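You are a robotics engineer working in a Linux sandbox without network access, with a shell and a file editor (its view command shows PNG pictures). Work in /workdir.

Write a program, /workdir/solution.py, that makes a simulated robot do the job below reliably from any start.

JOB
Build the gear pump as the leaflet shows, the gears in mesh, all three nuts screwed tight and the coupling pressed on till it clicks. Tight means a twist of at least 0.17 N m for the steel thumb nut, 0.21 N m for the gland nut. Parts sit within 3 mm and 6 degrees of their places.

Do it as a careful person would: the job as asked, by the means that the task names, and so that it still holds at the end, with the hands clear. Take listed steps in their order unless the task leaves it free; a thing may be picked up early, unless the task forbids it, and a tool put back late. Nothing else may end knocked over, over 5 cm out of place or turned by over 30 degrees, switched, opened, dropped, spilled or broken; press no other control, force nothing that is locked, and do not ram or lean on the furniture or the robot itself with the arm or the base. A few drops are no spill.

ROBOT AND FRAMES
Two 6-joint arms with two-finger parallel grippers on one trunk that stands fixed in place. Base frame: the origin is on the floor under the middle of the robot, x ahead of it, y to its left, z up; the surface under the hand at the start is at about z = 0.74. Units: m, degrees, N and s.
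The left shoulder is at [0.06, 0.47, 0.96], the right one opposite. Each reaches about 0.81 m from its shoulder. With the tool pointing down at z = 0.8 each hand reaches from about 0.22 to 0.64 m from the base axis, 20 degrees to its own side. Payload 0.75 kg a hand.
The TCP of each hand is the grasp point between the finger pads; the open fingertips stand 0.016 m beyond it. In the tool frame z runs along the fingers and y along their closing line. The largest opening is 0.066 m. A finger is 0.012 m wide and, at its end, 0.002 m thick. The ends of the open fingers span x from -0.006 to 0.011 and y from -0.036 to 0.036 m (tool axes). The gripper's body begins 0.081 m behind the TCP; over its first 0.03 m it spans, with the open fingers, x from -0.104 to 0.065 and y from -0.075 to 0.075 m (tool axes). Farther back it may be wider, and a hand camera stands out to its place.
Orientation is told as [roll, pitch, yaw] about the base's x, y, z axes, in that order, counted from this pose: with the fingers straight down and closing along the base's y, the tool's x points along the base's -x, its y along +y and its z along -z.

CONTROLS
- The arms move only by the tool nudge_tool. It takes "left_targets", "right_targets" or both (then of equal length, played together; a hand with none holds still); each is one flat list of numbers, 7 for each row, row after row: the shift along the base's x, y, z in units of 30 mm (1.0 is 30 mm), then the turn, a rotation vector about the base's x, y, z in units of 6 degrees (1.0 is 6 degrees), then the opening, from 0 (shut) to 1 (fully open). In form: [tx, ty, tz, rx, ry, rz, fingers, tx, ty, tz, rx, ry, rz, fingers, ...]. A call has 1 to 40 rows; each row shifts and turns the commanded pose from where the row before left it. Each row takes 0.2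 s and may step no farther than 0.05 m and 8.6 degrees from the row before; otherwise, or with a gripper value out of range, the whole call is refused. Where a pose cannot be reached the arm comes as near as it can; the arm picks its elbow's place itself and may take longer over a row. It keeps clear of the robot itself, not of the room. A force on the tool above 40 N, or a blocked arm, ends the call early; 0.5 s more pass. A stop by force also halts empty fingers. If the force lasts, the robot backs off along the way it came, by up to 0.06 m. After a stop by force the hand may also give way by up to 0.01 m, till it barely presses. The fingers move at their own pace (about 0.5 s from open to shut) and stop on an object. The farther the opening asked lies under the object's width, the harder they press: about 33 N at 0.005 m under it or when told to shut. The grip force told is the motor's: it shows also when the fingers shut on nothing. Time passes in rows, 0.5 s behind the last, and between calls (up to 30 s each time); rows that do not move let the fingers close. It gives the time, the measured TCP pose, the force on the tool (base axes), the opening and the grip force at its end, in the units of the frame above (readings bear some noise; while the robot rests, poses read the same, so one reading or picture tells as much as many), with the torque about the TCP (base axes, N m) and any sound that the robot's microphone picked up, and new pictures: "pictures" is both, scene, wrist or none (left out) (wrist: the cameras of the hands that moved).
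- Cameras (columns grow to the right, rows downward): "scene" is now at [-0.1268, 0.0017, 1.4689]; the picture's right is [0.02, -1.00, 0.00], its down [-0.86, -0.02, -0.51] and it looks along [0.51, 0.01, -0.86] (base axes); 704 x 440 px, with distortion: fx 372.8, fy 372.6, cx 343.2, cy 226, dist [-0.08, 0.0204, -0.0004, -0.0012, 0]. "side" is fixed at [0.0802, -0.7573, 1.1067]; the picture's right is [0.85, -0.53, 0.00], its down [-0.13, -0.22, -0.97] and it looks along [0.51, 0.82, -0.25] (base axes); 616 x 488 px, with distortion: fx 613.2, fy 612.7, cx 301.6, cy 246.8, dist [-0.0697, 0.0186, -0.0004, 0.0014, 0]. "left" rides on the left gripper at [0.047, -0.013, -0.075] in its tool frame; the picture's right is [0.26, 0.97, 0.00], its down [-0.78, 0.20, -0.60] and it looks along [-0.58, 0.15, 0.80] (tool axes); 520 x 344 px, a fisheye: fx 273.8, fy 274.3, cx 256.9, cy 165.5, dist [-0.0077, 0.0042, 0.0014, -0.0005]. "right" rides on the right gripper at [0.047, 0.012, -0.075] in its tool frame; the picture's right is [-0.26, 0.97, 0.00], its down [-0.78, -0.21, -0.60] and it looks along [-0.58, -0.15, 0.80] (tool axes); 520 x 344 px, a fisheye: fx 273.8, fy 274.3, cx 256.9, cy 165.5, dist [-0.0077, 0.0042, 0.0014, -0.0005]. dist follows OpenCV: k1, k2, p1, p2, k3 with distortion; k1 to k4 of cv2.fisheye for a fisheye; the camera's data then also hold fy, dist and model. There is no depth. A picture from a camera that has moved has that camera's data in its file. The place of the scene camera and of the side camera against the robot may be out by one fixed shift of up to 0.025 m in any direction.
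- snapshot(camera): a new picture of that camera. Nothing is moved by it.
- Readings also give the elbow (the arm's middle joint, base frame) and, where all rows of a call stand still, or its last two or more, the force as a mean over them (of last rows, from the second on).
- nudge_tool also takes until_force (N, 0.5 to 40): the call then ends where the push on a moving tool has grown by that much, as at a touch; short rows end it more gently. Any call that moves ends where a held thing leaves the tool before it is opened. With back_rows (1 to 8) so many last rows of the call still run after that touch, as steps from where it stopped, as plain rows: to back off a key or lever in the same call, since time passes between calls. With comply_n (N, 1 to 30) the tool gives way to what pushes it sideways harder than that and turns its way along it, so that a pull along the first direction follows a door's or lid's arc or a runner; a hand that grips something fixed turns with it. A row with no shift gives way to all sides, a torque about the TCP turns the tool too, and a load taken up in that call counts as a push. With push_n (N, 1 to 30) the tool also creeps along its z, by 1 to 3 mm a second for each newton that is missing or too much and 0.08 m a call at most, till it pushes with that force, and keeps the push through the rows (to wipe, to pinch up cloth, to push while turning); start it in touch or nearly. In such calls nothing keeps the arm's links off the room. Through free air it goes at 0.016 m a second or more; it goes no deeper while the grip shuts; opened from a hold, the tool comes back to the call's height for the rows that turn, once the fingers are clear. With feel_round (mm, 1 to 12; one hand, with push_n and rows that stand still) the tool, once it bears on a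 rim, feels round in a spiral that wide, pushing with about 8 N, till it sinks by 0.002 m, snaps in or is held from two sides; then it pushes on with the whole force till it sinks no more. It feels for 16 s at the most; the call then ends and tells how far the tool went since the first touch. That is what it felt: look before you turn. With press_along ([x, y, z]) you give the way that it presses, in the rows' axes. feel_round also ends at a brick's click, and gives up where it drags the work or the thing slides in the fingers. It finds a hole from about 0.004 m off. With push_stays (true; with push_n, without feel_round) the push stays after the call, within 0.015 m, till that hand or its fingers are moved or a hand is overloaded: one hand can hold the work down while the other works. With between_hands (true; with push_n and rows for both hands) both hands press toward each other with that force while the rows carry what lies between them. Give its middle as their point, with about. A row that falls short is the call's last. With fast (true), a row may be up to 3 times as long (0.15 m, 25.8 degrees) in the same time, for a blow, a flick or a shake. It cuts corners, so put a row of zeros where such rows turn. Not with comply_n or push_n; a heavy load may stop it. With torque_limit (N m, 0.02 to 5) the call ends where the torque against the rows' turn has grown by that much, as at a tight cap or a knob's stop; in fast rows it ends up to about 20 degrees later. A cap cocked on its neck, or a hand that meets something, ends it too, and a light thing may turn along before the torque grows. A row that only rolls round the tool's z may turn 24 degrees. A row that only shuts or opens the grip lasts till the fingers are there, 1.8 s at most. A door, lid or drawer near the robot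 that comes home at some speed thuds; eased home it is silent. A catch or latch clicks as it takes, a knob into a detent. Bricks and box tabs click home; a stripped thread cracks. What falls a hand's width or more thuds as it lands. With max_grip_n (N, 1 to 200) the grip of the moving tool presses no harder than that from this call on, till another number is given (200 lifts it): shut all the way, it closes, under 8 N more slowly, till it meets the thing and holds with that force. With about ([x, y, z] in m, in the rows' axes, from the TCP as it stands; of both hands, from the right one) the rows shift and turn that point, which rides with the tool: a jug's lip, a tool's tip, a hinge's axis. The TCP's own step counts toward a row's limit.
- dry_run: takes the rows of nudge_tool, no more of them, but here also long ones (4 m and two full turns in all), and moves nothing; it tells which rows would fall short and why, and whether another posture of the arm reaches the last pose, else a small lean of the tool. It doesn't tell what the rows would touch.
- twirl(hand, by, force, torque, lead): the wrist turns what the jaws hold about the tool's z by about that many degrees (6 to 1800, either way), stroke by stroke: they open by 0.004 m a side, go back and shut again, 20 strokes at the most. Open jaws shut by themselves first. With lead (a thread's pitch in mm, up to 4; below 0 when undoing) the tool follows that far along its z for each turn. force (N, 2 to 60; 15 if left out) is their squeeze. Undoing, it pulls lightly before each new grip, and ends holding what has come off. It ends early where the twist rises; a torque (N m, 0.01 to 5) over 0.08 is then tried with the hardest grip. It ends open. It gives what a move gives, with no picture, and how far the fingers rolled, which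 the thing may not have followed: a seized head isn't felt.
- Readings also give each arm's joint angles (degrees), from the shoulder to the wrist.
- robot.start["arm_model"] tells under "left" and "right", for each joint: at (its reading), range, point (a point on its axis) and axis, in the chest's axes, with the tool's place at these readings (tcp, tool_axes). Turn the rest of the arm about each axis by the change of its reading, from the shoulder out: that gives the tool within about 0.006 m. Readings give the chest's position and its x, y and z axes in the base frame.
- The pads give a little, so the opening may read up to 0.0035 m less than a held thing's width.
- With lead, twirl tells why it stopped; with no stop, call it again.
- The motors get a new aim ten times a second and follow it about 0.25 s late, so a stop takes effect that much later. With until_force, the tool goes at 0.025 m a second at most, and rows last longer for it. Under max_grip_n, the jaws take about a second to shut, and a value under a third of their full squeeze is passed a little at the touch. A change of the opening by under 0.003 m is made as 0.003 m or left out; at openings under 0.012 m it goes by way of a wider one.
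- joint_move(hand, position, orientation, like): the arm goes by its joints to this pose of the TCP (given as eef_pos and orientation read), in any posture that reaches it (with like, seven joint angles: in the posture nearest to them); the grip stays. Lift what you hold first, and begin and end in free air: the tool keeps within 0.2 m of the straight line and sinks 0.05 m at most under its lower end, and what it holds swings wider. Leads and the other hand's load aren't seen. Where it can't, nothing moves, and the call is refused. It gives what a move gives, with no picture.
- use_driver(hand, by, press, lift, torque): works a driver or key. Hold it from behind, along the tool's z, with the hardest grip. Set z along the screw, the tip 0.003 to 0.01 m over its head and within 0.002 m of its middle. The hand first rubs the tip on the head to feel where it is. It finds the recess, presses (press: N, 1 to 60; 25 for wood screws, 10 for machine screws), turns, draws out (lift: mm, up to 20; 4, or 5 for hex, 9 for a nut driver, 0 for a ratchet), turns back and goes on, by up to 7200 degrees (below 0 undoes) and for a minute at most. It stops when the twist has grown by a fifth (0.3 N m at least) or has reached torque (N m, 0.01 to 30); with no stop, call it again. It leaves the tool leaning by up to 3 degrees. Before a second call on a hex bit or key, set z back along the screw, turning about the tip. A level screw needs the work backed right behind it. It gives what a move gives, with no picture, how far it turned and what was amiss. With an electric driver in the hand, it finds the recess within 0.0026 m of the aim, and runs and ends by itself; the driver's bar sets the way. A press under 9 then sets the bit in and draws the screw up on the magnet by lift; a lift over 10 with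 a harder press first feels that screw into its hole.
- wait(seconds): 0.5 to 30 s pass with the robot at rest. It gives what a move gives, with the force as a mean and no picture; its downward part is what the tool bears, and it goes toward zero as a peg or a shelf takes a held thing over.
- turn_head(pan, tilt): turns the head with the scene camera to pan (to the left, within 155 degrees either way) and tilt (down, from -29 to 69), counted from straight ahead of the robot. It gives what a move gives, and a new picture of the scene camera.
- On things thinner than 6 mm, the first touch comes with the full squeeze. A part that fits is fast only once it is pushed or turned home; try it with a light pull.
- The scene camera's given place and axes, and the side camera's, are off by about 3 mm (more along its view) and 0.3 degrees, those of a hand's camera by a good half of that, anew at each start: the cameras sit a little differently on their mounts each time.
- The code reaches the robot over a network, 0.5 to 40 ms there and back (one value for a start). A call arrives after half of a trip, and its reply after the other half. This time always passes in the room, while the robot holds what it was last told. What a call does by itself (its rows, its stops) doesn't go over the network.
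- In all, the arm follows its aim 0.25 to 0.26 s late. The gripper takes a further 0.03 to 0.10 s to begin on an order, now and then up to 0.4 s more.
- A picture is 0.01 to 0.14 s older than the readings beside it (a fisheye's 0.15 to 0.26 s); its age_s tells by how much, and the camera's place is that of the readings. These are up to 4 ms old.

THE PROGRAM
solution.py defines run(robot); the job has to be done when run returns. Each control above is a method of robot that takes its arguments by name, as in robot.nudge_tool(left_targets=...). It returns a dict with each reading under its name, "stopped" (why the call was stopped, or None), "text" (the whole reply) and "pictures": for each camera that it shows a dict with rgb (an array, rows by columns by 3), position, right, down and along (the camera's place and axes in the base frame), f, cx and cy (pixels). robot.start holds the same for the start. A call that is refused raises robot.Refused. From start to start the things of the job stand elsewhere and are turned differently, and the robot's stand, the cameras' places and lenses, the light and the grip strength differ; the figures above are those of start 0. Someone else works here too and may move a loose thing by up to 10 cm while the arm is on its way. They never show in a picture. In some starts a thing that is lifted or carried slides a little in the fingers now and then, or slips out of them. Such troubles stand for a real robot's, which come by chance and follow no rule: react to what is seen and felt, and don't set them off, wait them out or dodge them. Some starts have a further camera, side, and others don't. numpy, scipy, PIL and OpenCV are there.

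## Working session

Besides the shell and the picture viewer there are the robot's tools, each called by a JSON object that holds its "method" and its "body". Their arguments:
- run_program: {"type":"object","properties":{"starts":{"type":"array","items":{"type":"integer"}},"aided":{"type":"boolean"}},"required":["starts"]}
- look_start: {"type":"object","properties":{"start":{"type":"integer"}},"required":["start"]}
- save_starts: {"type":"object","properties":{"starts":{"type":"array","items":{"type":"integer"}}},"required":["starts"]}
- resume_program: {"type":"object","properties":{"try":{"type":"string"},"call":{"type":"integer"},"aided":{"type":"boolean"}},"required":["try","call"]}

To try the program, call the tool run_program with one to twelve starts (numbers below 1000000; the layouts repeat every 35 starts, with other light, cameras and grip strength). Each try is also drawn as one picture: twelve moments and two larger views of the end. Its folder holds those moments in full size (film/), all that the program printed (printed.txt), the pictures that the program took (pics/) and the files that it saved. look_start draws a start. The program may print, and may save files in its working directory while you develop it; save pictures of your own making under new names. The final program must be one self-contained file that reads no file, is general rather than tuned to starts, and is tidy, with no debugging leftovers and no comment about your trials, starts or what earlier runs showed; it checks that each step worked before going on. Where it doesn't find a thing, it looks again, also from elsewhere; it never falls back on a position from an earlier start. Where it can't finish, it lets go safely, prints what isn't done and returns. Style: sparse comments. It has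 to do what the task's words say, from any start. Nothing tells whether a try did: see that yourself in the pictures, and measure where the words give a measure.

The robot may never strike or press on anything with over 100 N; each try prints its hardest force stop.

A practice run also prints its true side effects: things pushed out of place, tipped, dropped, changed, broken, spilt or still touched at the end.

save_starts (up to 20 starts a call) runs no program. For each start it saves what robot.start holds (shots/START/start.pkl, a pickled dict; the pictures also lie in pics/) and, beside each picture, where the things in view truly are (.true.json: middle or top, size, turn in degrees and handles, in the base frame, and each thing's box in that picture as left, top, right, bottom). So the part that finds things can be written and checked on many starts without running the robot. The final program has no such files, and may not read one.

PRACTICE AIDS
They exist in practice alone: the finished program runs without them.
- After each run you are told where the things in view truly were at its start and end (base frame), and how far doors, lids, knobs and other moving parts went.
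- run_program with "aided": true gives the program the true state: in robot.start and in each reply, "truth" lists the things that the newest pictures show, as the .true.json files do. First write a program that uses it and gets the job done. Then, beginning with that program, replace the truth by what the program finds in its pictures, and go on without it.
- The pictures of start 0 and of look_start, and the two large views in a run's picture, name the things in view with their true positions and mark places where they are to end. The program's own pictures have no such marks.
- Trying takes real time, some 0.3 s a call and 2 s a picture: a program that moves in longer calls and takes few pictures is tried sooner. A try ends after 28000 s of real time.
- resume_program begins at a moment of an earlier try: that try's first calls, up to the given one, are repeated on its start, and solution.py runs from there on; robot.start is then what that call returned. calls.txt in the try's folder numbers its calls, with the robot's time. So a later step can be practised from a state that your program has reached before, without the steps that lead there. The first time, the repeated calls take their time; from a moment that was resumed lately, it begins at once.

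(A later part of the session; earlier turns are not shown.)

```bash
cd /workdir && cat src/i_parts.py src/j_job.py
```

```text
# ---------------------------------------------------------------- the parts

class Bush(Part):
    name, shape, tints, width, grip, weight, leans = "bush", BUSH, ["black"], 15.3, 6, 0.05, (42,)
    drop, depth, enough, tilt, short, dip = 14, 4.5, 2.5, 8, 4.5, 2.5

    def height(self, view, most=16.0):
        """A seated bush darkens its bore and leaves the face round it bright."""
        def shade(radius):
            ring = apply(self.seat, np.c_[circle(0, 0, radius), np.full(40, self.drop)] * MM)
            hidden = np.any([shape.hides(apply(inv(pose), view.pose[:3, 3]), apply(inv(pose), ring))
                             for shape, pose in self.bench.screens(view, self)], 0)
            uv = view.pixels(ring)
            return view.sample(view.rgb, uv).mean(1)[view.is_free(uv) & ~hidden]

        inside, outside = shade(5.8), shade(10.0)
        if min(len(inside), len(outside)) < 25:
            return None
        if np.percentile(inside, 80) < 0.45 * np.median(outside) < np.percentile(outside, 8):
            self.pose = self.seat
            return 0.0
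        return super().height(view, most)


class Racked(Part):
    """A part that waits in the rack."""

    tilt, short, loose, width, gap, stray = 4, 3.0, False, 8.0, 6.0, 1.5

    def __init__(self, bench, arm, seat, slot):
        super().__init__(bench, arm, seat)
        self.slot = frame(np.multiply(slot, MM))
        self.pose = bench.rack.pose @ self.slot

    def sight(self, view):
        self.bench.spot(view, self)

    def fetch(self):
        if self.pose is None:
            self.pose = self.bench.rack.pose @ self.slot
        super().fetch()


class Pin(Racked):
    name, shape, grip, weight, leans = "dowel pin", PIN, 18, 0.15, (40, 44, 48)
    drop, depth, enough, short, play, creep, swing = 14, 13, 4.5, 5.0, 3.0, 0.7, 1.5


class Gear(Racked):
    weight, leans, spin = 0.8, (34, 38, 42, 45), 1.5
    lead, drop, depth, enough = (0, 0, 12), 16, 16, 10

    def find_teeth(self, view):
        return self.bench.spot(view, self, [self.pose @ upright([0, 0, 0], a * DEG) for a in (0, 9, 18, 27)])


class DriveGear(Gear):
    name, shape, grip = "drive gear", DRIVE, 33


class IdlerGear(Gear):
    name, shape, grip, period = "idler gear", IDLER, 32, 36 * DEG

    def mount(self):
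        drive = next(t for t in self.bench.things if isinstance(t, DriveGear))
        self.seat = upright(self.seat[:3, 3], 2 * yaw_of(self.bench.jig.pose) + 18 * DEG - yaw_of(drive.pose))
        super().mount()

    def mouth(self, attempt=0):
        """Turns a tooth toward a gap of the drive gear, and later beside that."""
        yaw = yaw_of(super().mouth().place)
        yaw += wrap(yaw_of(self.seat) - yaw, self.period) + (0, 0, 7, -7, 14, -14)[attempt] * DEG
        return Mouth(self, upright(self.seat[:3, 3] + UP * self.drop * MM, yaw), self.heading)


class Plate(Part):
    """A heavy part. A grasp is a handle, a heading against the part's yaw and a lean; the first one reaches the seat."""

    tints, spin = ["grey"], 1.0

    def pick_out(self, sight, known):
        """The plates share their outline; their edges tell which is which, and which way round."""
        kinds = [t.shape for t in self.bench.things if t.loose and isinstance(t, Plate)]
        for score, guess in sight.search(CASE, self.tints, yaws(6), known)[:2]:
            found, shape = max(((fit(sight.view, guess @ upright([0, 0, 0], a), spread(3, 3, 0.5, 0.2, 0.2, 4), [(shape, HERE)],
                                     search=2, reach=2), shape) for shape in kinds for a in (0, np.pi)), key=lambda f: f[0].support)
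            if score > 0.15 and shape is self.shape and found.support > 0.5:
                return upright([*found.pose[:2, 3], TABLE], yaw_of(found.pose))
        return None

    def effort(self, arm, grasp, pose, cloud, reach=np.inf, gap=2 * MM):
        """The strain of a grasp; infinite where the hand has no room or is farther out than reach."""
        handle, turn, lean = grasp
        tool = pinch(apply(pose, np.array([*handle, self.grip]) * MM), yaw_of(pose) + turn * DEG, lean * DEG)
        cost = strain(arm, tool) if arm.out(tool) < reach else np.inf
        return cost if cost < np.inf and hand((self.width + 10) * MM).clearance(tool, cloud) > gap else np.inf

    def ready(self):
        return self.effort(self.arm, self.grasps[0], self.pose, self.bench.cloud(self), Arm.LIFTS) < np.inf

    def fetch(self):
        bench = self.bench
        if self.pose is not None and self.pose[2, 3] > TABLE + 0.03:
            self.take_by(self.arm, self.grasps[0])
            return self.arm.carry(self.weight, apply(self.held, UP * 0.008))
        bench.refresh()
        for _ in range(6):
            if self.pose is None:
                bench.seek(self)
            arm = self.arm if self.ready() else min(bench.left, bench.right, key=lambda a: a.out(self.pose))
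            view = bench.overlook(arm, self.pose[:3, 3])
            if not bench.spot(view, self, [self.pose, self.pose @ upright([0, 0, 0], np.pi)]):
                self.pose = None
                continue
            bench.spot_near(view, self, 0.16)
            if not self.ready():
                self.relay(arm)
            elif arm is self.arm:
                self.take_by(arm, self.grasps[0])
                return self.lift()
        raise Trouble(f"the {self.name} can't be lifted")

    def gap_to(self, tree, pose):
        return tree.query(apply(pose, self.shape.cloud[self.shape.cloud[:, 2] < 9 * MM])[:, :2])[0].min()

    def relay(self, arm):
        """Carries the part to where its own arm can lift it."""
        cloud = self.bench.cloud(self)
        starts = [(self.effort(arm, grasp, self.pose, cloud, Arm.LIFTS), grasp) for grasp in self.grasps]
        if min(cost for cost, _ in starts) == np.inf:
            return self.drag(arm)
        tree, goals = cKDTree(cloud[:, :2]), []
        for spot, turn in itertools.product(self.bench.free_spots(self, 0.04)[::2], (0, -20, 20)):
            place = upright([*spot, TABLE], yaw_of(self.seat) + turn * DEG)
            gap = self.gap_to(tree, place)
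            if gap > 0.012 and spot[0] > 0.32:
                cost = self.effort(self.arm, self.grasps[0], place, cloud, Arm.LIFTS - 0.012, 6 * MM)
                goals.append((cost + 10 * arm.out(place) - 20 * min(gap, 0.03), place))
        cost, grasp, place = cheapest((a + b + self.effort(arm, grasp, place, cloud, 0.66, 6 * MM), grasp, place)
                                      for a, grasp in starts if a < np.inf for b, place in sorted(goals, key=price)[:60])
        if cost == np.inf:
            raise Trouble(f"there's no room for the {self.name}")
        self.take_by(arm, grasp)
        self.lift()
        self.put_down(place)

    def drag(self, arm):
        """Draws the part over the table, till it can be lifted or as far as the way is clear."""
        cloud, start, best = self.bench.cloud(self), self.pose[:3, 3], (np.inf, None, None)
        tree, inward = cKDTree(cloud[:, :2]), unit((arm.chain.shoulder - start) * [1, 1, 0])
        least = min(6 * MM, self.gap_to(tree, self.pose) - MM)
        grasps = sorted(((self.effort(arm, grasp, self.pose, cloud), grasp) for grasp in self.grasps), key=price)
        for turn, aside, (cost, grasp) in itertools.product((0, 3, -3, 6, -6), (0, 20, -20, 40, -40), grasps):
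            way, there = [], False
            for length in np.arange(0.006, 0.2, 0.006) if cost < np.inf else ():
                pose = upright(start + rot(UP * aside * DEG) @ inward * length, yaw_of(self.pose) + turn * length)
                if there or self.gap_to(tree, pose) < least or self.effort(arm, grasp, pose, cloud) == np.inf:
                    break
                way.append(pose)
                there = any(self.effort(arm, other, pose, cloud, Arm.LIFTS - 0.012, 5 * MM) < 2.5 for other in self.grasps)
            if way:
                best = cheapest([best, (0 if there else arm.out(way[-1]), grasp, way)])
            if there:
                break
        cost, grasp, way = best
        if cost == np.inf:
            raise Trouble(f"there's no way to draw the {self.name} nearer")
        self.take_by(arm, grasp)
        arm.carry(0.6 * self.weight, apply(self.held, UP * 0.008))
        for k in range(0, len(way), 6):
            arm.follow([pose @ inv(self.held) for pose in way[k:k + 6]], free=False)
        self.leave()

    def take_by(self, arm, grasp):
        self.handle, turn, lean = grasp
        self.take(arm, yaw_of(self.pose) + turn * DEG, lean * DEG)

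    def lift(self):
        start, held = self.carrier.pose, self.held
        if not super().lift() or tilt_of(self.where()) > 10 * DEG:
            self.carrier.line(start, 0.005, free=False)
            self.held = held
            self.leave()
            raise Trouble(f"the {self.name} hangs askew")

    def note_grip(self):
        self.doubt = 2.0
        self.bench.spot(self.carrier.look(), self)
        self.held = inv(self.carrier.pose) @ self.pose

    def centred(self, held):
        return held

    def mouth(self, attempt=0):
        return Mouth(self, shifted(self.seat, UP * self.drop * MM))

    def put_on(self):
        mouth = self.mouth()
        if np.abs(mouth.miss()[:2]).max() > 20:
            self.approach(mouth)
        self.engage(mouth)
        mouth.settle(8)
        if mouth.depth() < self.enough:
            raise Trouble(f"the {self.name} sticks")
        self.release(self.seat, self.gap)

    def height(self, view, most=None):
        return super().height(view, self.drop - self.enough + 6)

    def finish(self):
        self.pose, self.loose, self.exact = self.seat, False, True


class Case(Plate):
    name, shape, width, grip, weight, gap = "gear case", CASE, 56.0, 2.5, 4.5, 10.0
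    grasps = [((0, 17), -90, 47)] + [((0, 0), turn, lean) for turn in (90, -90) for lean in (32, 38, 45)]
    lead, drop, depth, enough, short = (*STUD, 0), 38, 38, 8, 4.0

    def mouth(self, attempt=0):
        mouth = super().mouth()
        mouth.tilt = self.seat[:3, 0] * -4 * DEG
        return mouth

    def approach(self, mouth):
        self.travel(mouth.at(-7, 0, 45))
        self.hover(mouth, -7, 0, 28, pace=0.015)
        self.hover(mouth, -5.6, 0, 16, pace=0.006)
        mouth.rake(0)

    def engage(self, mouth):
        """Hooks the near end on its stud, then swings the far end over the other."""
        def far_end():
            relative = inv(mouth.place) @ self.where()
            return apply(relative, np.multiply(self.lead, -MM))[2] / MM, yaw_of(relative)

        if mouth.depth() < 2.5 and not mouth.peck():
            raise Trouble("the case doesn't find the near stud")
        x, y, z = mouth.miss()
        if far_end()[0] > 0:
            mouth.press([mouth.at(x, y, -6, tilt=t) for t in np.linspace(1, -0.25, 7)[1:]])
        for swing in (1, -1, 2, -2, 3, -3):
            if far_end()[0] < -2.5:
                mouth.depth()
                if far_end()[0] < -2.5:
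                    return
            mouth.press([mouth.at(x, y, -6, tilt=-0.25, yaw=a) for a in np.linspace(far_end()[1], swing * DEG, 6)[1:]])
        if far_end()[0] > -2.5:
            raise Trouble("the case doesn't find the far stud")


class Cover(Plate):
    name, shape, width, grip, weight, gap = "cover", COVER, 22.0, 12, 5.5, 8.0
    grasps = [(BORE, -48, 40)] + [(BORE, side * turn, lean) for side in (1, -1) for turn in (45, 55, 70, 90, 112, 135) for lean in (35, 42, 48)]
    lead, drop, depth, enough = (*BORE, 0), 54, 54, 47

    def approach(self, mouth):
        self.bench.travel(self.arm, mouth.at(-6, 0, 33), 0.048)
        self.hover(mouth, -4, 0, 20, pace=0.006)
        self.hover(mouth, -3, 0, 9)

    def engage(self, mouth):
        """The drive shaft gives way to a rake, so the cover is set down on it straight."""
        if mouth.miss()[2] > -2.5 and not mouth.peck():
            raise Trouble("the cover doesn't find the shaft")


class Seal(Part):
    name, shape, tints, width, grip, weight, leans = "seal", SEAL, ["green"], 14.5, 5.5, 0.05, (38,)
    drop, depth, enough, gap, play = 35, 32, 20, 9.0, 3.0


class Nut(Part):
    """A nut that is stood on its thread and then turned down stroke by stroke."""

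    gap = 8.0

    def sweep(self, lean):
        """The widest range of headings through which the hand can turn the nut."""
        arm, cloud = self.arm, self.bench.cloud(self)
        headings = bearing(self.seat[:3, 3] - arm.chain.shoulder) + np.arange(-55, 56, 5) * DEG

        def clear(heading, height):
            tool = self.grasp(shifted(self.seat, UP * height * MM), heading, lean)
            q = arm.chain.posture(tool)
            return (q is not None and q[2] > 44 * DEG and q[4] > 20 * DEG
                    and hand((self.width + self.gap) * MM).clearance(tool, cloud) > 1.5 * MM)

        labels, n = ndimage.label([clear(h, 0) and clear(h, self.thread) for h in headings])
        return headings[labels == 1 + np.bincount(labels)[1:].argmax()][[-1, 0]] if n else (0, 0)

    def finish(self):
        arm, self.loose = self.arm, False
        first, last, self.lean = max(((*self.sweep(lean), lean) for lean in np.array([39, 42, 36, 45]) * DEG),
                                     key=lambda s: round((s[0] - s[1]) / DEG))
        if first - last < 25 * DEG:
            raise Trouble(f"there's no room to turn the {self.name}")
        height, free, twists = np.clip((self.pose[2, 3] - self.seat[2, 3]) / MM, 0, self.thread + 1), [], []
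        advance = self.pitch * (first - last) / (2 * np.pi)

        def arc(start, end, z0, z1):
            return [self.grasp(shifted(self.seat, UP * (z0 + (z1 - z0) * t) * MM), start + (end - start) * t, self.lean)
                    for t in np.linspace(0, 1, int(abs(end - start) / (7.8 * DEG)) + 2)[1:]]

        def approach():
            arm.open((self.width + self.gap) * MM)
            tool = self.grasp(shifted(self.seat, UP * height * MM), first, self.lean)
            self.bench.travel(arm, tool)
            arm.line(shifted(tool, UP * 0.02), 0.01)
            arm.line(tool, 0.004)

        def stroke(stops):
            """The highest twist read. Once the pads slip it rises and falls with the knurl, hence the stops."""
            arm.shut(self.width * MM)
            way, read = arc(heading_of(arm.pose), last, height - 0.3, height - 1), []
            for poses in np.split(way, range(max(1, len(way) - stops), len(way))):
                arm.follow(poses, free=False)
                read.append(arm.twist)
            arm.open((self.width + self.gap) * MM)
            return max(read)

        approach()
        for count in range(int(self.thread / advance * 1.5) + 16):
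            try:
                if height > 1.2 or not free:
                    free.append(stroke(0))
                else:
                    twists.append(stroke(3) - np.median(free))
                height = max(0, height - advance)
                if count % 4 == 3:
                    seen = self.height(arm.look(), self.thread + 3)
                    height = height if seen is None else max(0, seen)
                if np.sum(np.array(twists) > self.torque + 0.04) == 3:
                    break
                arm.follow(arc(last, first, height, height))
                if count % 4 == 3:
                    arm.jump(arm.q)
            except Trouble as trouble:
                print(f"{self.name}: {trouble}")
                approach()
        arm.rise(0.012, 0.008, 0.025)
        if max(twists, default=0) < self.torque:
            raise Trouble(f"the {self.name} isn't tight")
        super().finish()


class ThumbNut(Nut):
    name, shape, tints, width, grip, weight = "thumb nut", NUT, ["grey"], 22.0, 7, 0.5
    drop, depth, enough, short, thread, play, pitch, torque = 12, 6, 3, 4.0, 6, 8.0, 1.0, 0.17

    def __init__(self, bench, arm, seat):
        super().__init__(bench, arm, seat)
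        self.leans = (38 if arm is bench.left else 42,)


class GlandNut(Nut):
    name, shape, tints, width, grip, weight, leans = "gland nut", GLAND, ["brass"], 29.8, 9, 0.8, (40,)
    drop, depth, enough, short, thread, play, pitch, torque = 22, 18, 14, 1.5, 4, 6.0, 1.5, 0.21


class Coupling(Part):
    name, shape, tints, width, grip, weight, leans = "coupling", COUPLING, ["orange"], 24.4, 9, 0.2, (40,)
    drop, depth, enough, gap = 13, 4, 1.5, 12.0

    def put_on(self):
        arm, mouth = self.arm, self.insert()
        arm.clicked = False
        for push in (4, 8, 12, 15, 18, 21, 24, 27):
            arm.push, z = push, mouth.miss()[2]
            arm.follow([mouth.at(0, 0, z - k) for k in (1, 2, 3)], free=False)
            if arm.clicked:
                break
        arm.push = 0.0
        arm.follow([mouth.at(0, 0, mouth.miss()[2])], free=False)
        if not arm.clicked:
            raise Trouble("the coupling doesn't click")
        self.release(upright(self.seat[:3, 3], yaw_of(self.where())), self.gap)


# ---------------------------------------------------------------- the job

class Job:
    """The leaflet's steps, in their order."""

    def __init__(self, robot):
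        self.bench, self.todo = Bench(robot), None

    def prepare(self):
        bench, left, right = self.bench, self.bench.left, self.bench.right
        sight = bench.find_fixtures()
        self.todo = [Bush(bench, left, (0, -BORE[1], 28)), Bush(bench, left, (0, BORE[1], 28)),
                     Pin(bench, left, (DOWEL[0], -DOWEL[1], 28), (0, -82.5, 2)),
                     Pin(bench, left, (*DOWEL, 28), (0, -34.5, 2)),
                     Case(bench, left, (0, 0, BODY_TOP)),
                     DriveGear(bench, left, (*BORE, 30), (0, 79.5, 4)),
                     IdlerGear(bench, left, (0, -BORE[1], 30), (0, 19.5, 4)),
                     Cover(bench, left, (0, 0, CASE_TOP)),
                     ThumbNut(bench, right, (0, -STUD[1], COVER_TOP)), ThumbNut(bench, left, (*STUD, COVER_TOP)),
                     Seal(bench, left, (*BORE, 77)), GlandNut(bench, left, (*BORE, 75)), Coupling(bench, left, (*BORE, 99))]
        bench.survey(sight, [part for part in self.todo if part.loose])
        bench.board = sight.board(bench.placed())
        bench.calibrate(right)
        bench.calibrate(left)
        self.see_rack()

    def see_rack(self):
        bench, racked = self.bench, [part for part in self.todo if isinstance(part, Racked)]
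        for turn in (10, 30, -10):
            view = bench.overlook(bench.left, bench.rack.pose[:3, 3], turn, 15, 0.2)
            found = fit(view, bench.rack.pose, spread(6, 6, 0.7, 0.2, 0.2, 2),
                        [(RACK, HERE)] + [(part.shape, part.slot) for part in racked], search=24, tries=5)
            if found.support > 0.35:
                bench.rack.pose = found.pose
                for part in racked:
                    part.pose, part.doubt = found.pose @ part.slot, 1.0
                if all([part.find_teeth(view) for part in racked if isinstance(part, Gear)]):
                    return
        raise Trouble("the gears aren't seen in the rack")

    def share_out(self, part):
        """Of two like parts, gives the next step the one that is easier to take."""
        for twin in self.todo[1:]:
            if type(twin) is type(part) and part.loose and twin.pose is not None:
                def cost(pose):
                    far = np.linalg.norm(pose[:3, 3] - part.arm.chain.shoulder) - np.linalg.norm(pose[:3, 3] - twin.arm.chain.shoulder)
                    return min(part.plan(pose)[0], 100) + 100 * far

                if part.pose is None or cost(twin.pose) < cost(part.pose):
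                    part.pose, part.doubt, twin.pose, twin.doubt = twin.pose, twin.doubt, part.pose, part.doubt

    def build(self):
        if self.todo is None:
            self.prepare()
        while self.todo:
            self.share_out(self.todo[0])
            self.todo[0].mount()
            self.todo.pop(0)

    def leave(self):
        for part in self.todo or ():
            if part.held is not None:
                try:
                    part.set_aside()
                except Trouble:
                    part.release(None, part.gap)
        self.bench.park(self.bench.left)
        self.bench.park(self.bench.right)


def run(robot):
    job = Job(robot)
    for stage in (job.build, job.leave):
        try:
            stage()
        except (Trouble, robot.Refused) as trouble:
            print(f"stopped: {trouble}")
    if job.todo is None or job.todo:
        print("not done:", ", ".join(part.name for part in job.todo) if job.todo else "the whole pump")
    else:
        print("the pump is built")
```

```bash
cd /workdir && cat src/c_models.py src/c_survey.py src/a_geom.py; cat tools/hooks.py tools/state.py tools/plancheck.py
```

```text
# ---------------------------------------------------------------- the things, in mm

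def rectangle(x0, x1, y0, y1):
    return np.array([[x0, y0], [x1, y0], [x1, y1], [x0, y1]], float)


def lozenge(extra=0.0):
    half, flat, end, radius = 28 + extra, 26.95, 54.0, 13 + extra
    d = np.array([half, flat - end])
    a = np.arctan2(d[1], d[0]) + np.arccos(radius / np.linalg.norm(d))
    t = np.linspace(a, np.pi - a, 14)
    side = np.vstack([[half, flat], np.c_[radius * np.cos(t), end + radius * np.sin(t)], [-half, flat]])
    return np.vstack([side, -side])


BORE, DOWEL, STUD = (0.0, 12.5), (14.0, 36.0), (0.0, 54.0)
BODY_TOP, STUD_TOP, CASE_TOP, COVER_TOP = 42.0, 80.0, 58.0, 68.0
HERE = np.eye(4)


def jig_shape():
    s = Shape().block(rectangle(-51.64, 51.64, -91.59, 91.59), 1.2, 10.9, top=0.6)
    s.rim(rectangle(-48.71, -37.99, 16.28, 67.36), 10.9, -1, 0.5)
    s.block(lozenge(0.14), 10.9, BODY_TOP, foot=0, side=0.3).block(rectangle(-52, 52, -8, 8), 17, 33, 0, 0, 0)
    for b in (-1, 1):
        for a in (-1, 1):
            s.rim(circle(a * 40, b * 80, 5.11), 15.3, -1, 0.5)
        s.rim(circle(0, b * BORE[1], 7.86), BODY_TOP, 1, 1.5)
        s.rim(circle(DOWEL[0], b * DOWEL[1], 3.56), BODY_TOP, 1, 1.5)
        s.block(circle(0, b * STUD[1], 3, 24), BODY_TOP, STUD_TOP - 1.4, top=0.3, foot=0, side=0.3)
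    return s


def plate_shape(height):
    s = Shape().block(lozenge(), 0, height, foot=0.5, side=0.3)
    for b in (-1, 1):
        s.rim(circle(0, b * STUD[1], 3.25), height, 1, 2).rim(circle(DOWEL[0], b * DOWEL[1], 4.0), height, 1, 2)
    return s


def case_shape():
    s, a = plate_shape(16), np.linspace(-0.45, np.pi + 0.45, 30)
    for b in (-1, 1):
        s.line(np.c_[b * 15.35 * np.cos(a), b * (BORE[1] + 15.35 * np.sin(a)), np.full(30, 16)], 0, 0.7, False)
    return s


def cover_shape():
    s = plate_shape(9.8).block(circle(0, -BORE[1], 7.5), 9.8, 18.9, foot=0.2, side=0.2)
    return s.block(circle(0, BORE[1], 11.0), 9.8, 23.2, foot=0.2, side=0.2).rim(circle(0, BORE[1], 7.85), 23.2, 1, 0.7)


def gear_shape(length):
    low, high = 12.0, 27.6
    s = Shape().block(circle(0, 0, 9.4, 10), low, high, 0, 0, 0)
    for k in range(10):
        tooth = np.array([[9.4, -1.8], [12, -1.7], [14.9, -0.3], [14.9, 0.3], [12, 1.7], [9.4, 1.8]])
        tooth = tooth @ rot(UP * k * np.pi / 5)[:2, :2].T
        s.block(tooth, low, high, 0, 0, 0.7)
        for z in (low, high):
            s.line(np.c_[tooth, np.full(6, z)], 0, 0.7, False)
    s.block(circle(0, 0, 4, 24), 1, low, 0, 0.5, 0.5)
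    return s.block(circle(0, 0, 4, 24), high, length - 1, 0, 0, 0.5).rim(circle(0, 0, 2.85), length, 0, 0.5)


JIG, CASE, COVER, DRIVE, IDLER = jig_shape(), case_shape(), cover_shape(), gear_shape(82), gear_shape(43.5)
RACK = Shape().block(rectangle(-20.2, 20.2, -105.5, 105.5), 0, 15.2, foot=0.3, side=0.3)
BUSH = Shape().block(circle(0, 0, 7.74), 1.1, 13.6).rim(circle(0, 0, 3.95), 13.5, 1, 0.3)
SEAL = Shape().block(circle(0, 0, 7.26), 0.5, 14).rim(circle(0, 0, 4.1), 14, 1, 0.7)
PIN = Shape().block(circle(0, 0, 3.9, 24), 1, 36, 0, 0.5, 1).rim(circle(0, 0, 2.6), 37, 0, 0.5)
NUT = Shape().block(circle(0, 0, 11), 10, 19.6, 0, 0.4, 0.3).block(circle(0, 0, 7.5), 0, 10, 0, 0.4, 0.3)
NUT.rim(circle(0, 0, 10.45), 20).rim(circle(0, 0, 3.1), 19.7, 1, 1.5)
GLAND = Shape().block(circle(0, 0, 14.9), 0, 19.5, top=0).rim(circle(0, 0, 14.54), 20).rim(circle(0, 0, 4.5), 19.6, 1)
COUPLING = Shape().block(circle(0, 0, 12.2), 0, 24)
COUPLING.rim(circle(0, 0, 12.2), 14.47, -1, 0.5).rim(circle(0, 0, 12.2), 12.25, 1, 0.5)

FINGER_EDGES = [[(8.72, 2.28, 15.92), (16.08, 17.07, -20), 0.12, 0.9], [(-0.94, 0, 15.78), (8.57, 0.09, 15.83), 0.2, 0.8],
                [(-13.59, 3.4, -20), (-0.93, 0, 15.78), 0.0, 0.9]]
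FINGER_HULLS = [np.array([[8.7, 0, 16], [8.7, 2.3, 16], [-0.9, 0, 16], [-0.9, 2.3, 16],
                          [22, 29, -48], [22, 5, -48], [-28, 7, -60], [-28, 30, -60]]),
                np.array([[x, y, z] for y in (5, 33)
                          for x, z in ((20, -43), (27, -45), (31, -52), (29, -60), (25, -72), (-24, -72), (-28, -55))])]


def finger_shape(width):
    s = Shape()
    for side in (-1, 1):
        for a, b, t0, t1 in FINGER_EDGES:
            ends = np.array([np.add(a, t * np.subtract(b, a)) for t in (t0, t1)])
            s.line(((ends + [0, width / MM / 2, 0]) * [1, side, 1])[::side], -1, closed=False, gap=0.5)
    return s


def finger_hulls(width):
    return [(hull * MM + [0, width / 2, 0]) * [1, side, 1] for hull in FINGER_HULLS for side in (-1, 1)]


def box(xs, ys, zs):
    return np.array([[x, y, z] for x in xs for y in ys for z in zs]) * MM


HAND_HULLS = [box((-104, 65), (-75, 75), (-81, -150)), box((35, 60), (-25, 25), (-65, -90))]
HAND_CORNERS = np.vstack([box((-104, 65), (-75, 75), (-81, -111)), box((-40, 40), (-40, 40), (-150, -200))])
DECK_EDGE = np.array([0.175, 0.836])  # x and z of the upper front edge of the robot's own trunk
TIP = np.array([8.7, 0.0, 16.0]) * MM


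# ---------------------------------------------------------------- finding things by their colour

# Against the table: log brightness, log red over green, log blue over green; then their spreads.
TINTS = {"table": (-0.08, 0.0, 0.0, 0.25, 0.03, 0.035), "grey": (-0.2, -0.03, 0.115, 0.42, 0.04, 0.045),
         "black": (-1.55, 0.0, 0.03, 0.4, 0.13, 0.15), "green": (-0.9, -0.75, -0.3, 0.45, 0.3, 0.2),
         "orange": (-0.6, 0.7, -0.75, 0.45, 0.2, 0.3), "brass": (-0.75, 0.22, -0.62, 0.45, 0.1, 0.24),
         "blue": (-0.9, -0.55, 0.75, 0.45, 0.3, 0.3)}


class Survey:
    """A picture laid flat on the table, each place rated by its colour."""

    CELL = 1.5 * MM
    AXES = np.arange(0.18, 0.86, CELL), np.arange(-0.56, 0.6, CELL)

    def __init__(self, view):
        self.view, self.level = view, TABLE + 8 * MM
        self.grid = np.stack(np.meshgrid(*self.AXES, indexing="ij"), -1)
        local = apply(inv(view.pose), np.dstack([self.grid, np.full(self.grid.shape[:2], self.level)]))
        self.uv = np.where(local[..., 2:] > 0.01, view.project(local), -1)
        self.seen = view.is_free(self.uv)
        rgb = np.maximum(view.sample(cv2.GaussianBlur(view.rgb, (0, 0), 0.7), self.uv), 0)
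        colour = np.log(rgb + 2) @ np.array([[1 / 3, 1, 0], [1 / 3, -1, -1], [1 / 3, 0, 1]], np.float32)
        near = self.seen & (np.abs(self.grid - [0.45, 0]) < [0.2, 0.42]).all(-1)
        usual = ground = np.median(colour[near], 0) if near.any() else np.zeros(3, np.float32)
        for limit in ([0.5, 0.06, 0.06], [0.25, 0.05, 0.05], [0.15, 0.04, 0.04]):
            bare = (self.seen & (np.abs(colour - ground) < limit).all(-1)).astype(np.float32)[..., None]
            total, weight = (cv2.blur(cv2.blur(a, (31, 31)), (31, 31)) for a in (colour * bare, bare))
            ground = (total + 0.01 * usual) / (weight[..., None] + 0.01)
        odds = np.array([np.exp(-0.5 * (((colour - ground - t[:3]) / t[3:]) ** 2).sum(-1)) for t in TINTS.values()])
        self.share = dict(zip(TINTS, (odds / (odds.sum(0) + 1e-3) * self.seen).astype(np.float32)))

    def outline(self, shape, pose, corner, size, grow=0):
        """What a placed shape covers of a patch of the flat picture."""
        mask, eye = np.zeros(size, np.uint8), self.view.pose[:3, 3]
        for ring, _, z0, z1, _ in shape.blocks:
            X = apply(pose, np.vstack([np.c_[ring, np.full(len(ring), z)] for z in (z0, z1)]))
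            xy = eye[:2] + (X - eye)[:, :2] * (eye[2] - self.level) / np.maximum(eye[2] - X[:, 2:], 0.01)
            cv2.fillConvexPoly(mask, cv2.convexHull(np.int32((xy - corner)[:, ::-1] / self.CELL * 8)), 1, shift=3)
        return ndimage.binary_dilation(mask, iterations=grow) if grow else mask > 0

    def explained(self, known):
        mask = np.zeros(self.seen.shape, bool)
        for shape, pose in known:
            mask |= self.outline(shape, pose, self.grid[0, 0], mask.shape)
        return ndimage.binary_dilation(mask, iterations=2)

    def search(self, shape, tints, rests, known=(), near=None, reach=np.inf):
        """The likeliest places of a shape that lies in one of the poses rests, as (score, pose), best first."""
        taken = self.explained(known)
        like = sum(self.share[tint] for tint in tints) * ~taken
        ground = np.where(taken | ~self.seen, np.float32(1), self.share["table"])
        middle = np.array([0.45, 0.0]) if near is None else near[:2]
        half = int((np.linalg.norm(shape.cloud, axis=1).max() + 0.02) / self.CELL)
        scores = []
        for rest in rests:
            patch = shape, shifted(rest, [*middle, TABLE]), middle - half * self.CELL, (2 * half + 1,) * 2
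            inside, ring = self.outline(*patch), self.outline(*patch, 6) & ~self.outline(*patch, 3)
            filled, apart = (cv2.filter2D(a, -1, b / b.sum()) for a, b in ((like, inside), (ground, ring)))
            scores.append(filled * apart ** 3)
        best = np.max(scores, 0) * (np.linalg.norm(self.grid - middle, axis=-1) < reach)
        found = []
        for _ in range(4):
            k = np.unravel_index(best.argmax(), best.shape)
            found.append((best[k], shifted(rests[np.argmax([s[k] for s in scores])], [*self.grid[k], TABLE])))
            best *= ~self.outline(shape, found[-1][1], self.grid[0, 0], best.shape, 4)
        return found

    def board(self, known):
        """Points of the biggest thing that rises behind the work, taken as a wall that leans back a little."""
        other = self.seen & (self.share["table"] < 0.3) & (self.grid[..., 0] > 0.4) & ~self.explained(known)
        labels, n = ndimage.label(ndimage.binary_opening(ndimage.binary_closing(other, iterations=2), iterations=5))
        region = labels == 1 + np.argmax(np.bincount(labels.ravel(), minlength=2)[1:])
        foot = np.array([self.grid[column.argmax(), k] for k, column in enumerate(region.T) if k % 4 == 0 and column.any()])
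        return np.array([[x + 0.2 * z, y, TABLE + z] for x, y in foot for z in np.arange(0, 0.27, 0.01)]).reshape(-1, 3)
"""Builds the gear pump with two soft arms, steering each hand by its own camera."""
import contextlib
import functools
import itertools
import re

import cv2
import numpy as np
from scipy import ndimage
from scipy.spatial import ConvexHull, cKDTree
from scipy.spatial.transform import Rotation

MM = 1e-3
DEG = np.pi / 180
DOWN = np.diag([-1.0, 1.0, -1.0])
UP = np.array([0.0, 0.0, 1.0])
TABLE = 0.74


# ---------------------------------------------------------------- geometry

def rot(vector):
    return cv2.Rodrigues(np.asarray(vector, float))[0]


def rotvec(matrix):
    return Rotation.from_matrix(matrix).as_rotvec()


def frame(p=(0, 0, 0), R=np.eye(3)):
    T = np.eye(4)
    T[:3, :3], T[:3, 3] = R, p
    return T


def inv(T):
    return frame(-T[:3, :3].T @ T[:3, 3], T[:3, :3].T)


def apply(T, points):
    return np.asarray(points) @ T[:3, :3].T + T[:3, 3]


def step(v):
    return frame(v[:3], rot(v[3:]))


def unstep(T):
    return np.r_[T[:3, 3], rotvec(T[:3, :3])]


def adjoint(T):
    """Carries a small step in frame T over to T's parent frame."""
    R = T[:3, :3]
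    return np.block([[R, np.cross(T[:3, 3], R.T).T], [np.zeros((3, 3)), R]])


def upright(p, yaw=0.0):
    return frame(p, rot(UP * yaw))


def shifted(T, d):
    return frame(T[:3, 3] + d, T[:3, :3])


def yaw_of(T):
    return np.arctan2(T[1, 0] - T[0, 1], T[0, 0] + T[1, 1])


def tilt_of(T):
    return np.arccos(np.clip(T[2, 2], -1, 1))


def wrap(angle, period=2 * np.pi):
    return (angle + period / 2) % period - period / 2


def unit(v):
    return v / (np.linalg.norm(v, axis=-1, keepdims=True) + 1e-12)


def spread(*sigma):
    """Covariance of a pose from its sigmas: three in mm, three in degrees."""
    return np.diag((np.array(sigma, float) * np.repeat([MM, DEG], 3)) ** 2)


def turned(T, point, vector):
    return frame(point, rot(vector)) @ frame(-point) @ T


def heading_of(tool):
    return np.arctan2(-tool[0, 1], tool[1, 1])


def bearing(d):
    return np.arctan2(d[1], d[0])


def leaning(p, heading, lean):
    """Tool pose with level jaws, its fingers leaning from straight down toward heading."""
    return frame(p, rot(UP * heading) @ rot([0, -lean, 0]) @ DOWN)



# ======== dev hooks (never part of the final file)
import pickle, os, sys, io, builtins, traceback
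np.set_printoptions(precision=2, suppress=True, linewidth=220)
def show(v6): return (np.asarray(v6) / np.repeat([MM, DEG], 3)).round(1)
class G: robot=None; job=None; fits=[]; npic=0; pics=True; stop=None; last={}
def log(*a):
    with open('log.txt','a') as f: builtins.print(*a,file=f)
def print(*a):
    log('!! #%d'%G.robot.n,*a); builtins.print('#%d'%G.robot.n,*a)
class Logged:
    def __init__(s, robot):
        s.r = robot; s.start = robot.start; s.Refused = robot.Refused; s.n = 0; s.last = robot.start
    def __getattr__(s, name):
        f = getattr(s.r, name)
        def call(**k):
            try: r = f(**k)
            except s.Refused as e:
                log('   #',s.n,name,'REFUSED',e); raise
            s.n += 1; s.last = r
            extra = [l for l in r['text'].split('\n') if not l.startswith(('left_', 'right_', 'chest', 'head pan', 'time:', 'left joints', 'right joints', 'truth', 'stops so far'))]
            if r.get('stopped') or (extra and name not in ('snapshot', 'turn_head')): log('   #', s.n, name, '|', ' / '.join(extra)[:300])
            if r.get('pictures') and r.get('truth') is not None: pickle.dump((s.n,r['truth']),open('truth.pkl','ab'))
            return r
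        return call
def bright(v): return (255*(v.rgb/max(120,np.percentile(v.rgb,98))).clip(0,1)**.7).astype(np.uint8)
def draw(v,items,scale=2,text=''):
    im=bright(v); im[v.free==0]=(im[v.free==0]*[.8,.8,1]).astype(np.uint8)
    im=cv2.resize(im,None,fx=scale,fy=scale,interpolation=cv2.INTER_CUBIC)
    for pose,things,screens in items:
        o=Outline(v,inv(v.pose)@pose,things,[(s,inv(pose)@p) for s,p in screens])
        if not len(o):continue
        off,q=o.match(v,1.5)
        for u,a,b in zip(o.uv,off,q):
            p=(u+.5)*scale-.5
            cv2.circle(im,(int(p[0]*16),int(p[1]*16)),12,(0,255,0) if abs(a)<.8 and b>.4 else (255,0,0),-1,cv2.LINE_AA,4)
    cv2.putText(im,text,(3,14),0,.5,(255,255,0),1,cv2.LINE_AA)
    return im
SHAPES={k:v for k,v in globals().items() if isinstance(v,Shape)}
def shape_name(s): return next((k for k,v in SHAPES.items() if v is s),'?')
_fit=fit
def fit(view,guess,cov,things,screens=(),*a,**k):
    f=_fit(view,guess,cov,things,screens,*a,**k); G.fits.append((view,view.pose.copy(),guess,things,screens,f)); del G.fits[:-40]; return f
def shown(tag,pick=None,extra=''):
    if not G.fits: return log('   ',tag,extra)
    view,vp,guess,things,screens,f=pick or max(G.fits,key=lambda r:r[5].count*r[5].support)
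    G.npic+=1; os.makedirs('dbg',exist_ok=True); now,view.pose=view.pose,vp; A=getattr(view,'arm',None)
    cv2.imwrite('dbg/%03d.jpg'%G.npic,draw(view,[(f.pose,things,screens)],text='%d #%d %s %.2f'%(G.npic,G.robot.n,tag,f.support))[...,::-1],[1,85]); view.pose=now
    pickle.dump(dict(n=G.npic,call=G.robot.n,name=tag,sum=int(view.rgb.sum(dtype=float)),pose=vp,guess=guess,found=f.pose,support=f.support,count=f.count,
       things=[(shape_name(s),p) for s,p in things],screens=[(shape_name(s),p) for s,p in screens],**(A or {})),open('views.pkl','ab'))
    log('    fit #%d'%G.robot.n,tag,show(unstep(inv(G.fits[0][2])@f.pose)),'%.2f %d pic %d'%(f.support,f.count,G.npic),extra)
TRUE={'bush':'carbon bush','cover':'pump cover','thumb nut':'steel thumb nut','seal':'shaft seal','coupling':'shaft coupling'}
def tru(part):
    if not hasattr(part,'name') or G.robot.last.get('truth') is None: return ''
    T=[t for t in G.robot.last['truth'] if t['name']==TRUE.get(part.name,part.name)]
    if not T: return 'TRUE unseen'
    W=frame([.575,.03,.74])@inv(part.bench.jig.pose); P=W@(part.where() if part.where() is not None else part.seat)
    t=min(T,key=lambda t:np.linalg.norm(np.array(t['centre'])-P[:3,3])); mid=apply(P,[0,0,part.shape.cloud[:,2].max()/2])
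    return 'TRUE at %s foot %.0f tilt %s yaw %s | mine-true %s'%(((np.array(t['centre'])-[.575,.03,0])[:2]/MM).round(0),(t['foot_top_z'][0]-.74)/MM,t['tilt'],t['yaw'],((mid-t['centre'])/MM).round(1))
def after(cls,name):
    def deco(g):
        f=cls.__dict__[name]
        def w(s,*a,**k):
            G.fits=[]; r=f(s,*a,**k); g(s,r,*a,**k); return r
        setattr(cls,name,w)
    return deco
@after(Arm,'look')
def _(s,v): v.arm=dict(lens=s.lens,width=s.width,tool=s.pose,q=s.q,side=s.side)
@after(Bench,'see_jig')
def _(s,r,arm,view): shown('jig',G.fits[-1],'ok' if r else 'NO')
@after(Bench,'spot')
def _(s,r,view,thing,*a,**k): shown('spot '+thing.name,None,('ok ' if r else 'NO ')+tru(thing))
@after(Part,'review')
def _(s,r,view):
    n,f=G.fits[0],max(G.fits[1:],key=lambda r:r[5].count*r[5].support)
    mv=(f[5].pose-n[2])[:3,3]/MM
    shown('held '+s.name,f if f[5].support>n[5].support+.08+.035*(np.linalg.norm(mv[:2])+max(0,mv[2])) else n,'near %.2f far %.2f lean %.1f '%(n[5].support,f[5].support,tilt_of(inv(s.held)@frame(R=DOWN))/DEG)+tru(s))
@after(Part,'height')
def _(s,r,*a): shown('height '+s.name,max(G.fits,key=lambda r:r[5].support*r[5].count/(r[5].count+10)),'-> %s '%(r if r is None else round(r,1))+tru(s))
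@after(Bush,'height')
def _(s,r,view,*a):
    if not G.fits: G.fits=[(view,view.pose,s.seat,[(BUSH,HERE)],(),Fit(s.seat))]; shown('shade',None,'-> %s '%r+tru(s))
@after(Bench,'find_fixtures')
def _(s,r): shown('fixtures',None,'jig %s rack %s shift %s'%(show(unstep(s.jig.pose)),show(unstep(s.rack.pose)),s.eye_shift/MM))
@after(Bench,'survey')
def _(s,r,sight,parts):
    for p in parts: log('    survey #%d'%G.robot.n,p.name,None if p.pose is None else show(unstep(p.pose))[[0,1,5]],tru(p))
@after(Job,'see_rack')
def _(s,r): log('    rack',show(unstep(inv(s.bench.jig.pose)@s.bench.rack.pose)),'teeth',[round(wrap(yaw_of(p.pose),36*DEG)/DEG,1) for p in s.todo if isinstance(p,Gear)])
@after(Arm,'shut')
def _(s,r,span): pass
G.mouth=None
def before(cls,name):
    def deco(g):
        f=cls.__dict__[name]
        def w(s,*a,**k): g(s,*a,**k); return f(s,*a,**k)
        setattr(cls,name,w)
    return deco
@after(Mouth,'__init__')
def _(s,r,*a): G.mouth=s
@before(Part,'take')
def _(s,arm,heading,lean,*a): log('  take #%d'%G.robot.n,s.name,arm.side,'heading %.0f lean %.0f'%(heading/DEG,lean/DEG),'put',s.heading and round(s.heading/DEG),show(unstep(s.pose))[[0,1,5]])
def shutlog(s):
    A=s.carrier; log('  shut #%d'%G.robot.n,((A.pose[:3,3]-s.grasp(s.pose,heading_of(A.pose),tilt_of(A.pose@frame(R=DOWN)))[:3,3])/MM).round(1),'w %.1f'%(A.width/MM),A.reply[A.side+'_grasp_force'])
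before(Part,'note_grip')(shutlog); before(Plate,'note_grip')(shutlog)
for _n in('relay','put_down','insert','release','set_aside'):
    before(Part,_n)(lambda s,*a,_n=_n,**k:log('  %s #%d'%(_n,G.robot.n),s.name))
@before(Plate,'drag')
def _(s,arm): log('  drag #%d'%G.robot.n,s.name,show(unstep(s.where()))[[0,1,5]])
@after(Nut,'sweep')
def _(s,r,lean): log('  sweep',round(lean/DEG),np.array(r)/DEG)
@after(Bench,'refresh')
def _(s,r): pass
_drive=Arm.drive
def drive(s,aims,still=0,**o):
    try: _drive(s,aims,still,**o)
    finally:
        m,h=s.band(s.q); f=sys._getframe(1); names=[]
        while f and len(names)<9: names.append(f.f_code.co_name); f=f.f_back
        by=[n for n in names if n not in('w','track','follow','drive','<lambda>','press')]
        pickle.dump(dict(n=G.robot.n,side=s.side,t=s.reply['time'],aim=s.aim,q=s.q,m=m,h=h,F=s.force,M=s.reply[s.side+'_moment'],pose=s.pose,rows=len(aims),w=s.width,stop=s.reply['stopped'],by='/'.join(by[:2]),weight=s.weight),open('drive.pkl','ab'))
        M=G.mouth
        if len(aims) and M is not None and M.part.held is not None and M.arm is s and M.miss()[2]<35 and np.abs(M.miss()[:2]).max()<20:
            log('      #%d %-14s'%(G.robot.n,'/'.join(by[:2])),M.miss().round(1),(rotvec(M.part.where()[:3,:3]@M.place[:3,:3].T)@M.axes.T/DEG).round(1),'F',s.force.round(0))
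        elif len(aims) and by[0] in('finish','stroke') and s.span:
            p=G.job.todo[0]; log('      #%d stroke t%.0f'%(G.robot.n,s.reply['time']),((apply(s.pose,TIP)-p.seat[:3,3])/MM).round(1),'h %.1f'%(heading_of(s.pose)/DEG),'F',s.force.round(0),'M',s.reply[s.side+'_moment'],'w %.1f'%(s.width/MM))
Arm.drive=drive
def persistent(o):
    if isinstance(o,Logged): return 'robot'
    if isinstance(o,Shape): return 'S'+shape_name(o)
    if isinstance(o,type) and globals().get(o.__name__) is o and o.__name__ not in('Rotation',): return 'C'+o.__name__
    if isinstance(o,dict) and 'stopped' in o and 'text' in o or o is G.robot.start: return 'reply'
class Saver(pickle.Pickler):
    def persistent_id(s,o): return persistent(o)
    def reducer_override(s,o):
        if persistent(type(o)): return blank,(type(o),),o.__dict__
        return NotImplemented
import copyreg
blank=copyreg.__newobj__
class Loader(pickle.Unpickler):
    def persistent_load(s,k): return G.robot if k=='robot' else G.robot.start if k=='reply' else globals()[k[1:]]
def save_state(name):
    os.makedirs('states',exist_ok=True)
    with open('states/%04d_%s.pkl'%(G.robot.n,name.replace(' ','_')),'wb') as f: Saver(f,4).dump((G.robot.n,G.npic,G.job))
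class Enough(Exception): pass
@before(Part,'mount')
def _(s):
    log('STEP',s.name,'#%d t%.0f'%(G.robot.n,G.robot.last['time'])); G.mouth=None
    if G.job.todo[0] is s: save_state(s.name)
    if G.stop==s.name: raise Trouble('dev stop')
_init=Job.__init__
def init(s,robot):
    G.job=s
    if 'BLOB' not in globals(): return _init(s,robot)
    import base64,zlib
    jobs=[Loader(io.BytesIO(zlib.decompress(base64.b64decode(b)))).load() for b in BLOB]
    robot.n,G.npic,job=min(jobs,key=lambda j:sum(np.abs(a.q/DEG-np.delete(robot.start[a.side+'_joint angles'],2)).sum() for a in(j[2].bench.left,j[2].bench.right)))
    s.__dict__.update(job.__dict__)
    for a in(s.bench.left,s.bench.right): a.note(robot.start); a.lost=True
Job.__init__=init
_run=run
def run(robot):
    G.robot=Logged(robot)
    try: _run(G.robot)
    except Exception: log(traceback.format_exc()); raise
    log('END #%d t%.0f'%(G.robot.n,G.robot.last['time']))
"""load a saved job state against the current src"""
import sys,pickle,glob,io
sys.path.insert(0,'/workdir/tools')
import dev
class Dummy:
    Refused=KeyError;n=0;start={};last={}
def load(path):
    g={'__name__':'sol'}
    code=''.join(open(f).read() for f in sorted(glob.glob('/workdir/src/[a-y]_*.py')))
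    open('/tmp/_st.py','w').write(code);exec(compile(code,'/tmp/_st.py','exec'),g)
    class L(pickle.Unpickler):
        def persistent_load(s,k): return Dummy if k=='robot' else {} if k=='reply' else g[k[1:]]
    return g,L(open(glob.glob(path)[0],'rb')).load()[2]
import sys;sys.path.insert(0,'/workdir/tools')
import os,dev,time,json,pickle
g=dev.load_src();globals().update({k:v for k,v in g.items() if not k.startswith('__')})
np.set_printoptions(precision=2,suppress=True,linewidth=220)
TRUE={'bush':'carbon bush','cover':'pump cover','thumb nut':'steel thumb nut','seal':'shaft seal','coupling':'shaft coupling'}
class R:
    Refused=KeyError
def one(n,move=0,verbose=False):
    r=R();r.start=pickle.load(open(f'/workdir/shots/{n}/start.pkl','rb'));T=json.load(open(f'/workdir/shots/{n}/pics/000_scene.true.json'))['things']
    job=Job(r);B=job.bench;B.jig.pose=upright([.575,.03,.74]);B.rack.pose=upright([.585,.2845,.74])
    class S:
        def board(s,k):return np.array([[.665+.2*z,y,TABLE+z] for y in np.arange(-.02,.36,.006) for z in np.arange(0,.27,.01)])
    B.find_fixtures=lambda:S();B.survey=B.calibrate=B.refresh=lambda *a:None;job.see_rack=lambda:None
    job.prepare();T=list(T);out=[]
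    for p in job.todo:
        t=next((t for t in T if t['name']==TRUE.get(p.name,p.name)),None)
        if p.loose:
            if t is None:print(n,'no truth',p.name);return
            T.remove(t);p.pose=upright([*t['centre'][:2],.74],(t['yaw']+90)*DEG)
        elif isinstance(p,Gear):p.pose=p.pose@upright([0,0,0],-7*DEG)
    while job.todo:
        p=job.todo[0];t0=time.time();os.environ.get('PL') or job.share_out(p);s=p.name[:5]
        try:
            if os.environ.get('PL') and not isinstance(p,Plate):p.pose=p.seat;Part.finish(p)
            elif isinstance(p,Plate):
                L=[];A=B.right;last=[]
                def tb(a,g):L.append('g%d,%d'%g[1:]);p.held=np.eye(4)
                def fo(ps,**k):last[:]=ps[-1:]
                def lv():L.append('drag%d,%d'%(np.linalg.norm(last[0][:3,3]-p.pose[:3,3])/MM,(yaw_of(last[0])-yaw_of(p.pose))/DEG));p.pose=last[0];p.held=None
                def pd(g):L.append('to %d,%d,%d'%(*g[:2,3]/MM,round(yaw_of(g)/DEG)));p.pose=g;p.held=None
                p.take_by,p.lift,p.leave,p.put_down,A.follow,A.carry=tb,lambda:None,lv,pd,fo,lambda *a:None
                for _ in range(4):
                    if not p.ready():p.relay(A)
                s+=' '+' '.join(L)+('' if p.ready() else ' FAIL')
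                p.pose=p.seat;p.finish()
            else:
                if isinstance(p,IdlerGear):p.seat=upright(p.seat[:3,3],(n*7%36)*DEG)
                if p.plan(p.pose)[0]==np.inf and p.loose:
                    def take(arm,h,lean):p.carrier=arm
                    def put(g):p.pose=g
                    p.facing=lambda pt,h,l:upright(pt)
                    p.take,p.lift,p.put_down=take,lambda:None,put;p.relay();s+=' relay %s %s'%(p.carrier.side[0],p.pose[:2,3])
                c,lean,h1,h2=p.plan(p.pose)
                s+=' %.1f'%c+(' l%d t%d p%d'%(round(lean/DEG),h1/DEG,h2/DEG) if c<np.inf and verbose else '')
                if isinstance(p,Nut):s+=' sw%s'%[round(-np.diff(p.sweep(a*DEG))[0]/DEG) for a in (36,39,42,45)] if verbose else ''
                p.pose=p.seat;Part.finish(p)
        except Trouble as e:s+=' FAIL %s'%e;p.pose=p.seat;p.loose=False
        dt=time.time()-t0
        out.append(s+(' [%.0fs]'%dt if dt>4 else ''));job.todo.pop(0)
    print(n,' | '.join(out),flush=True)
for n in sys.argv[1:]:one(int(n),verbose=len(sys.argv)<5)
```

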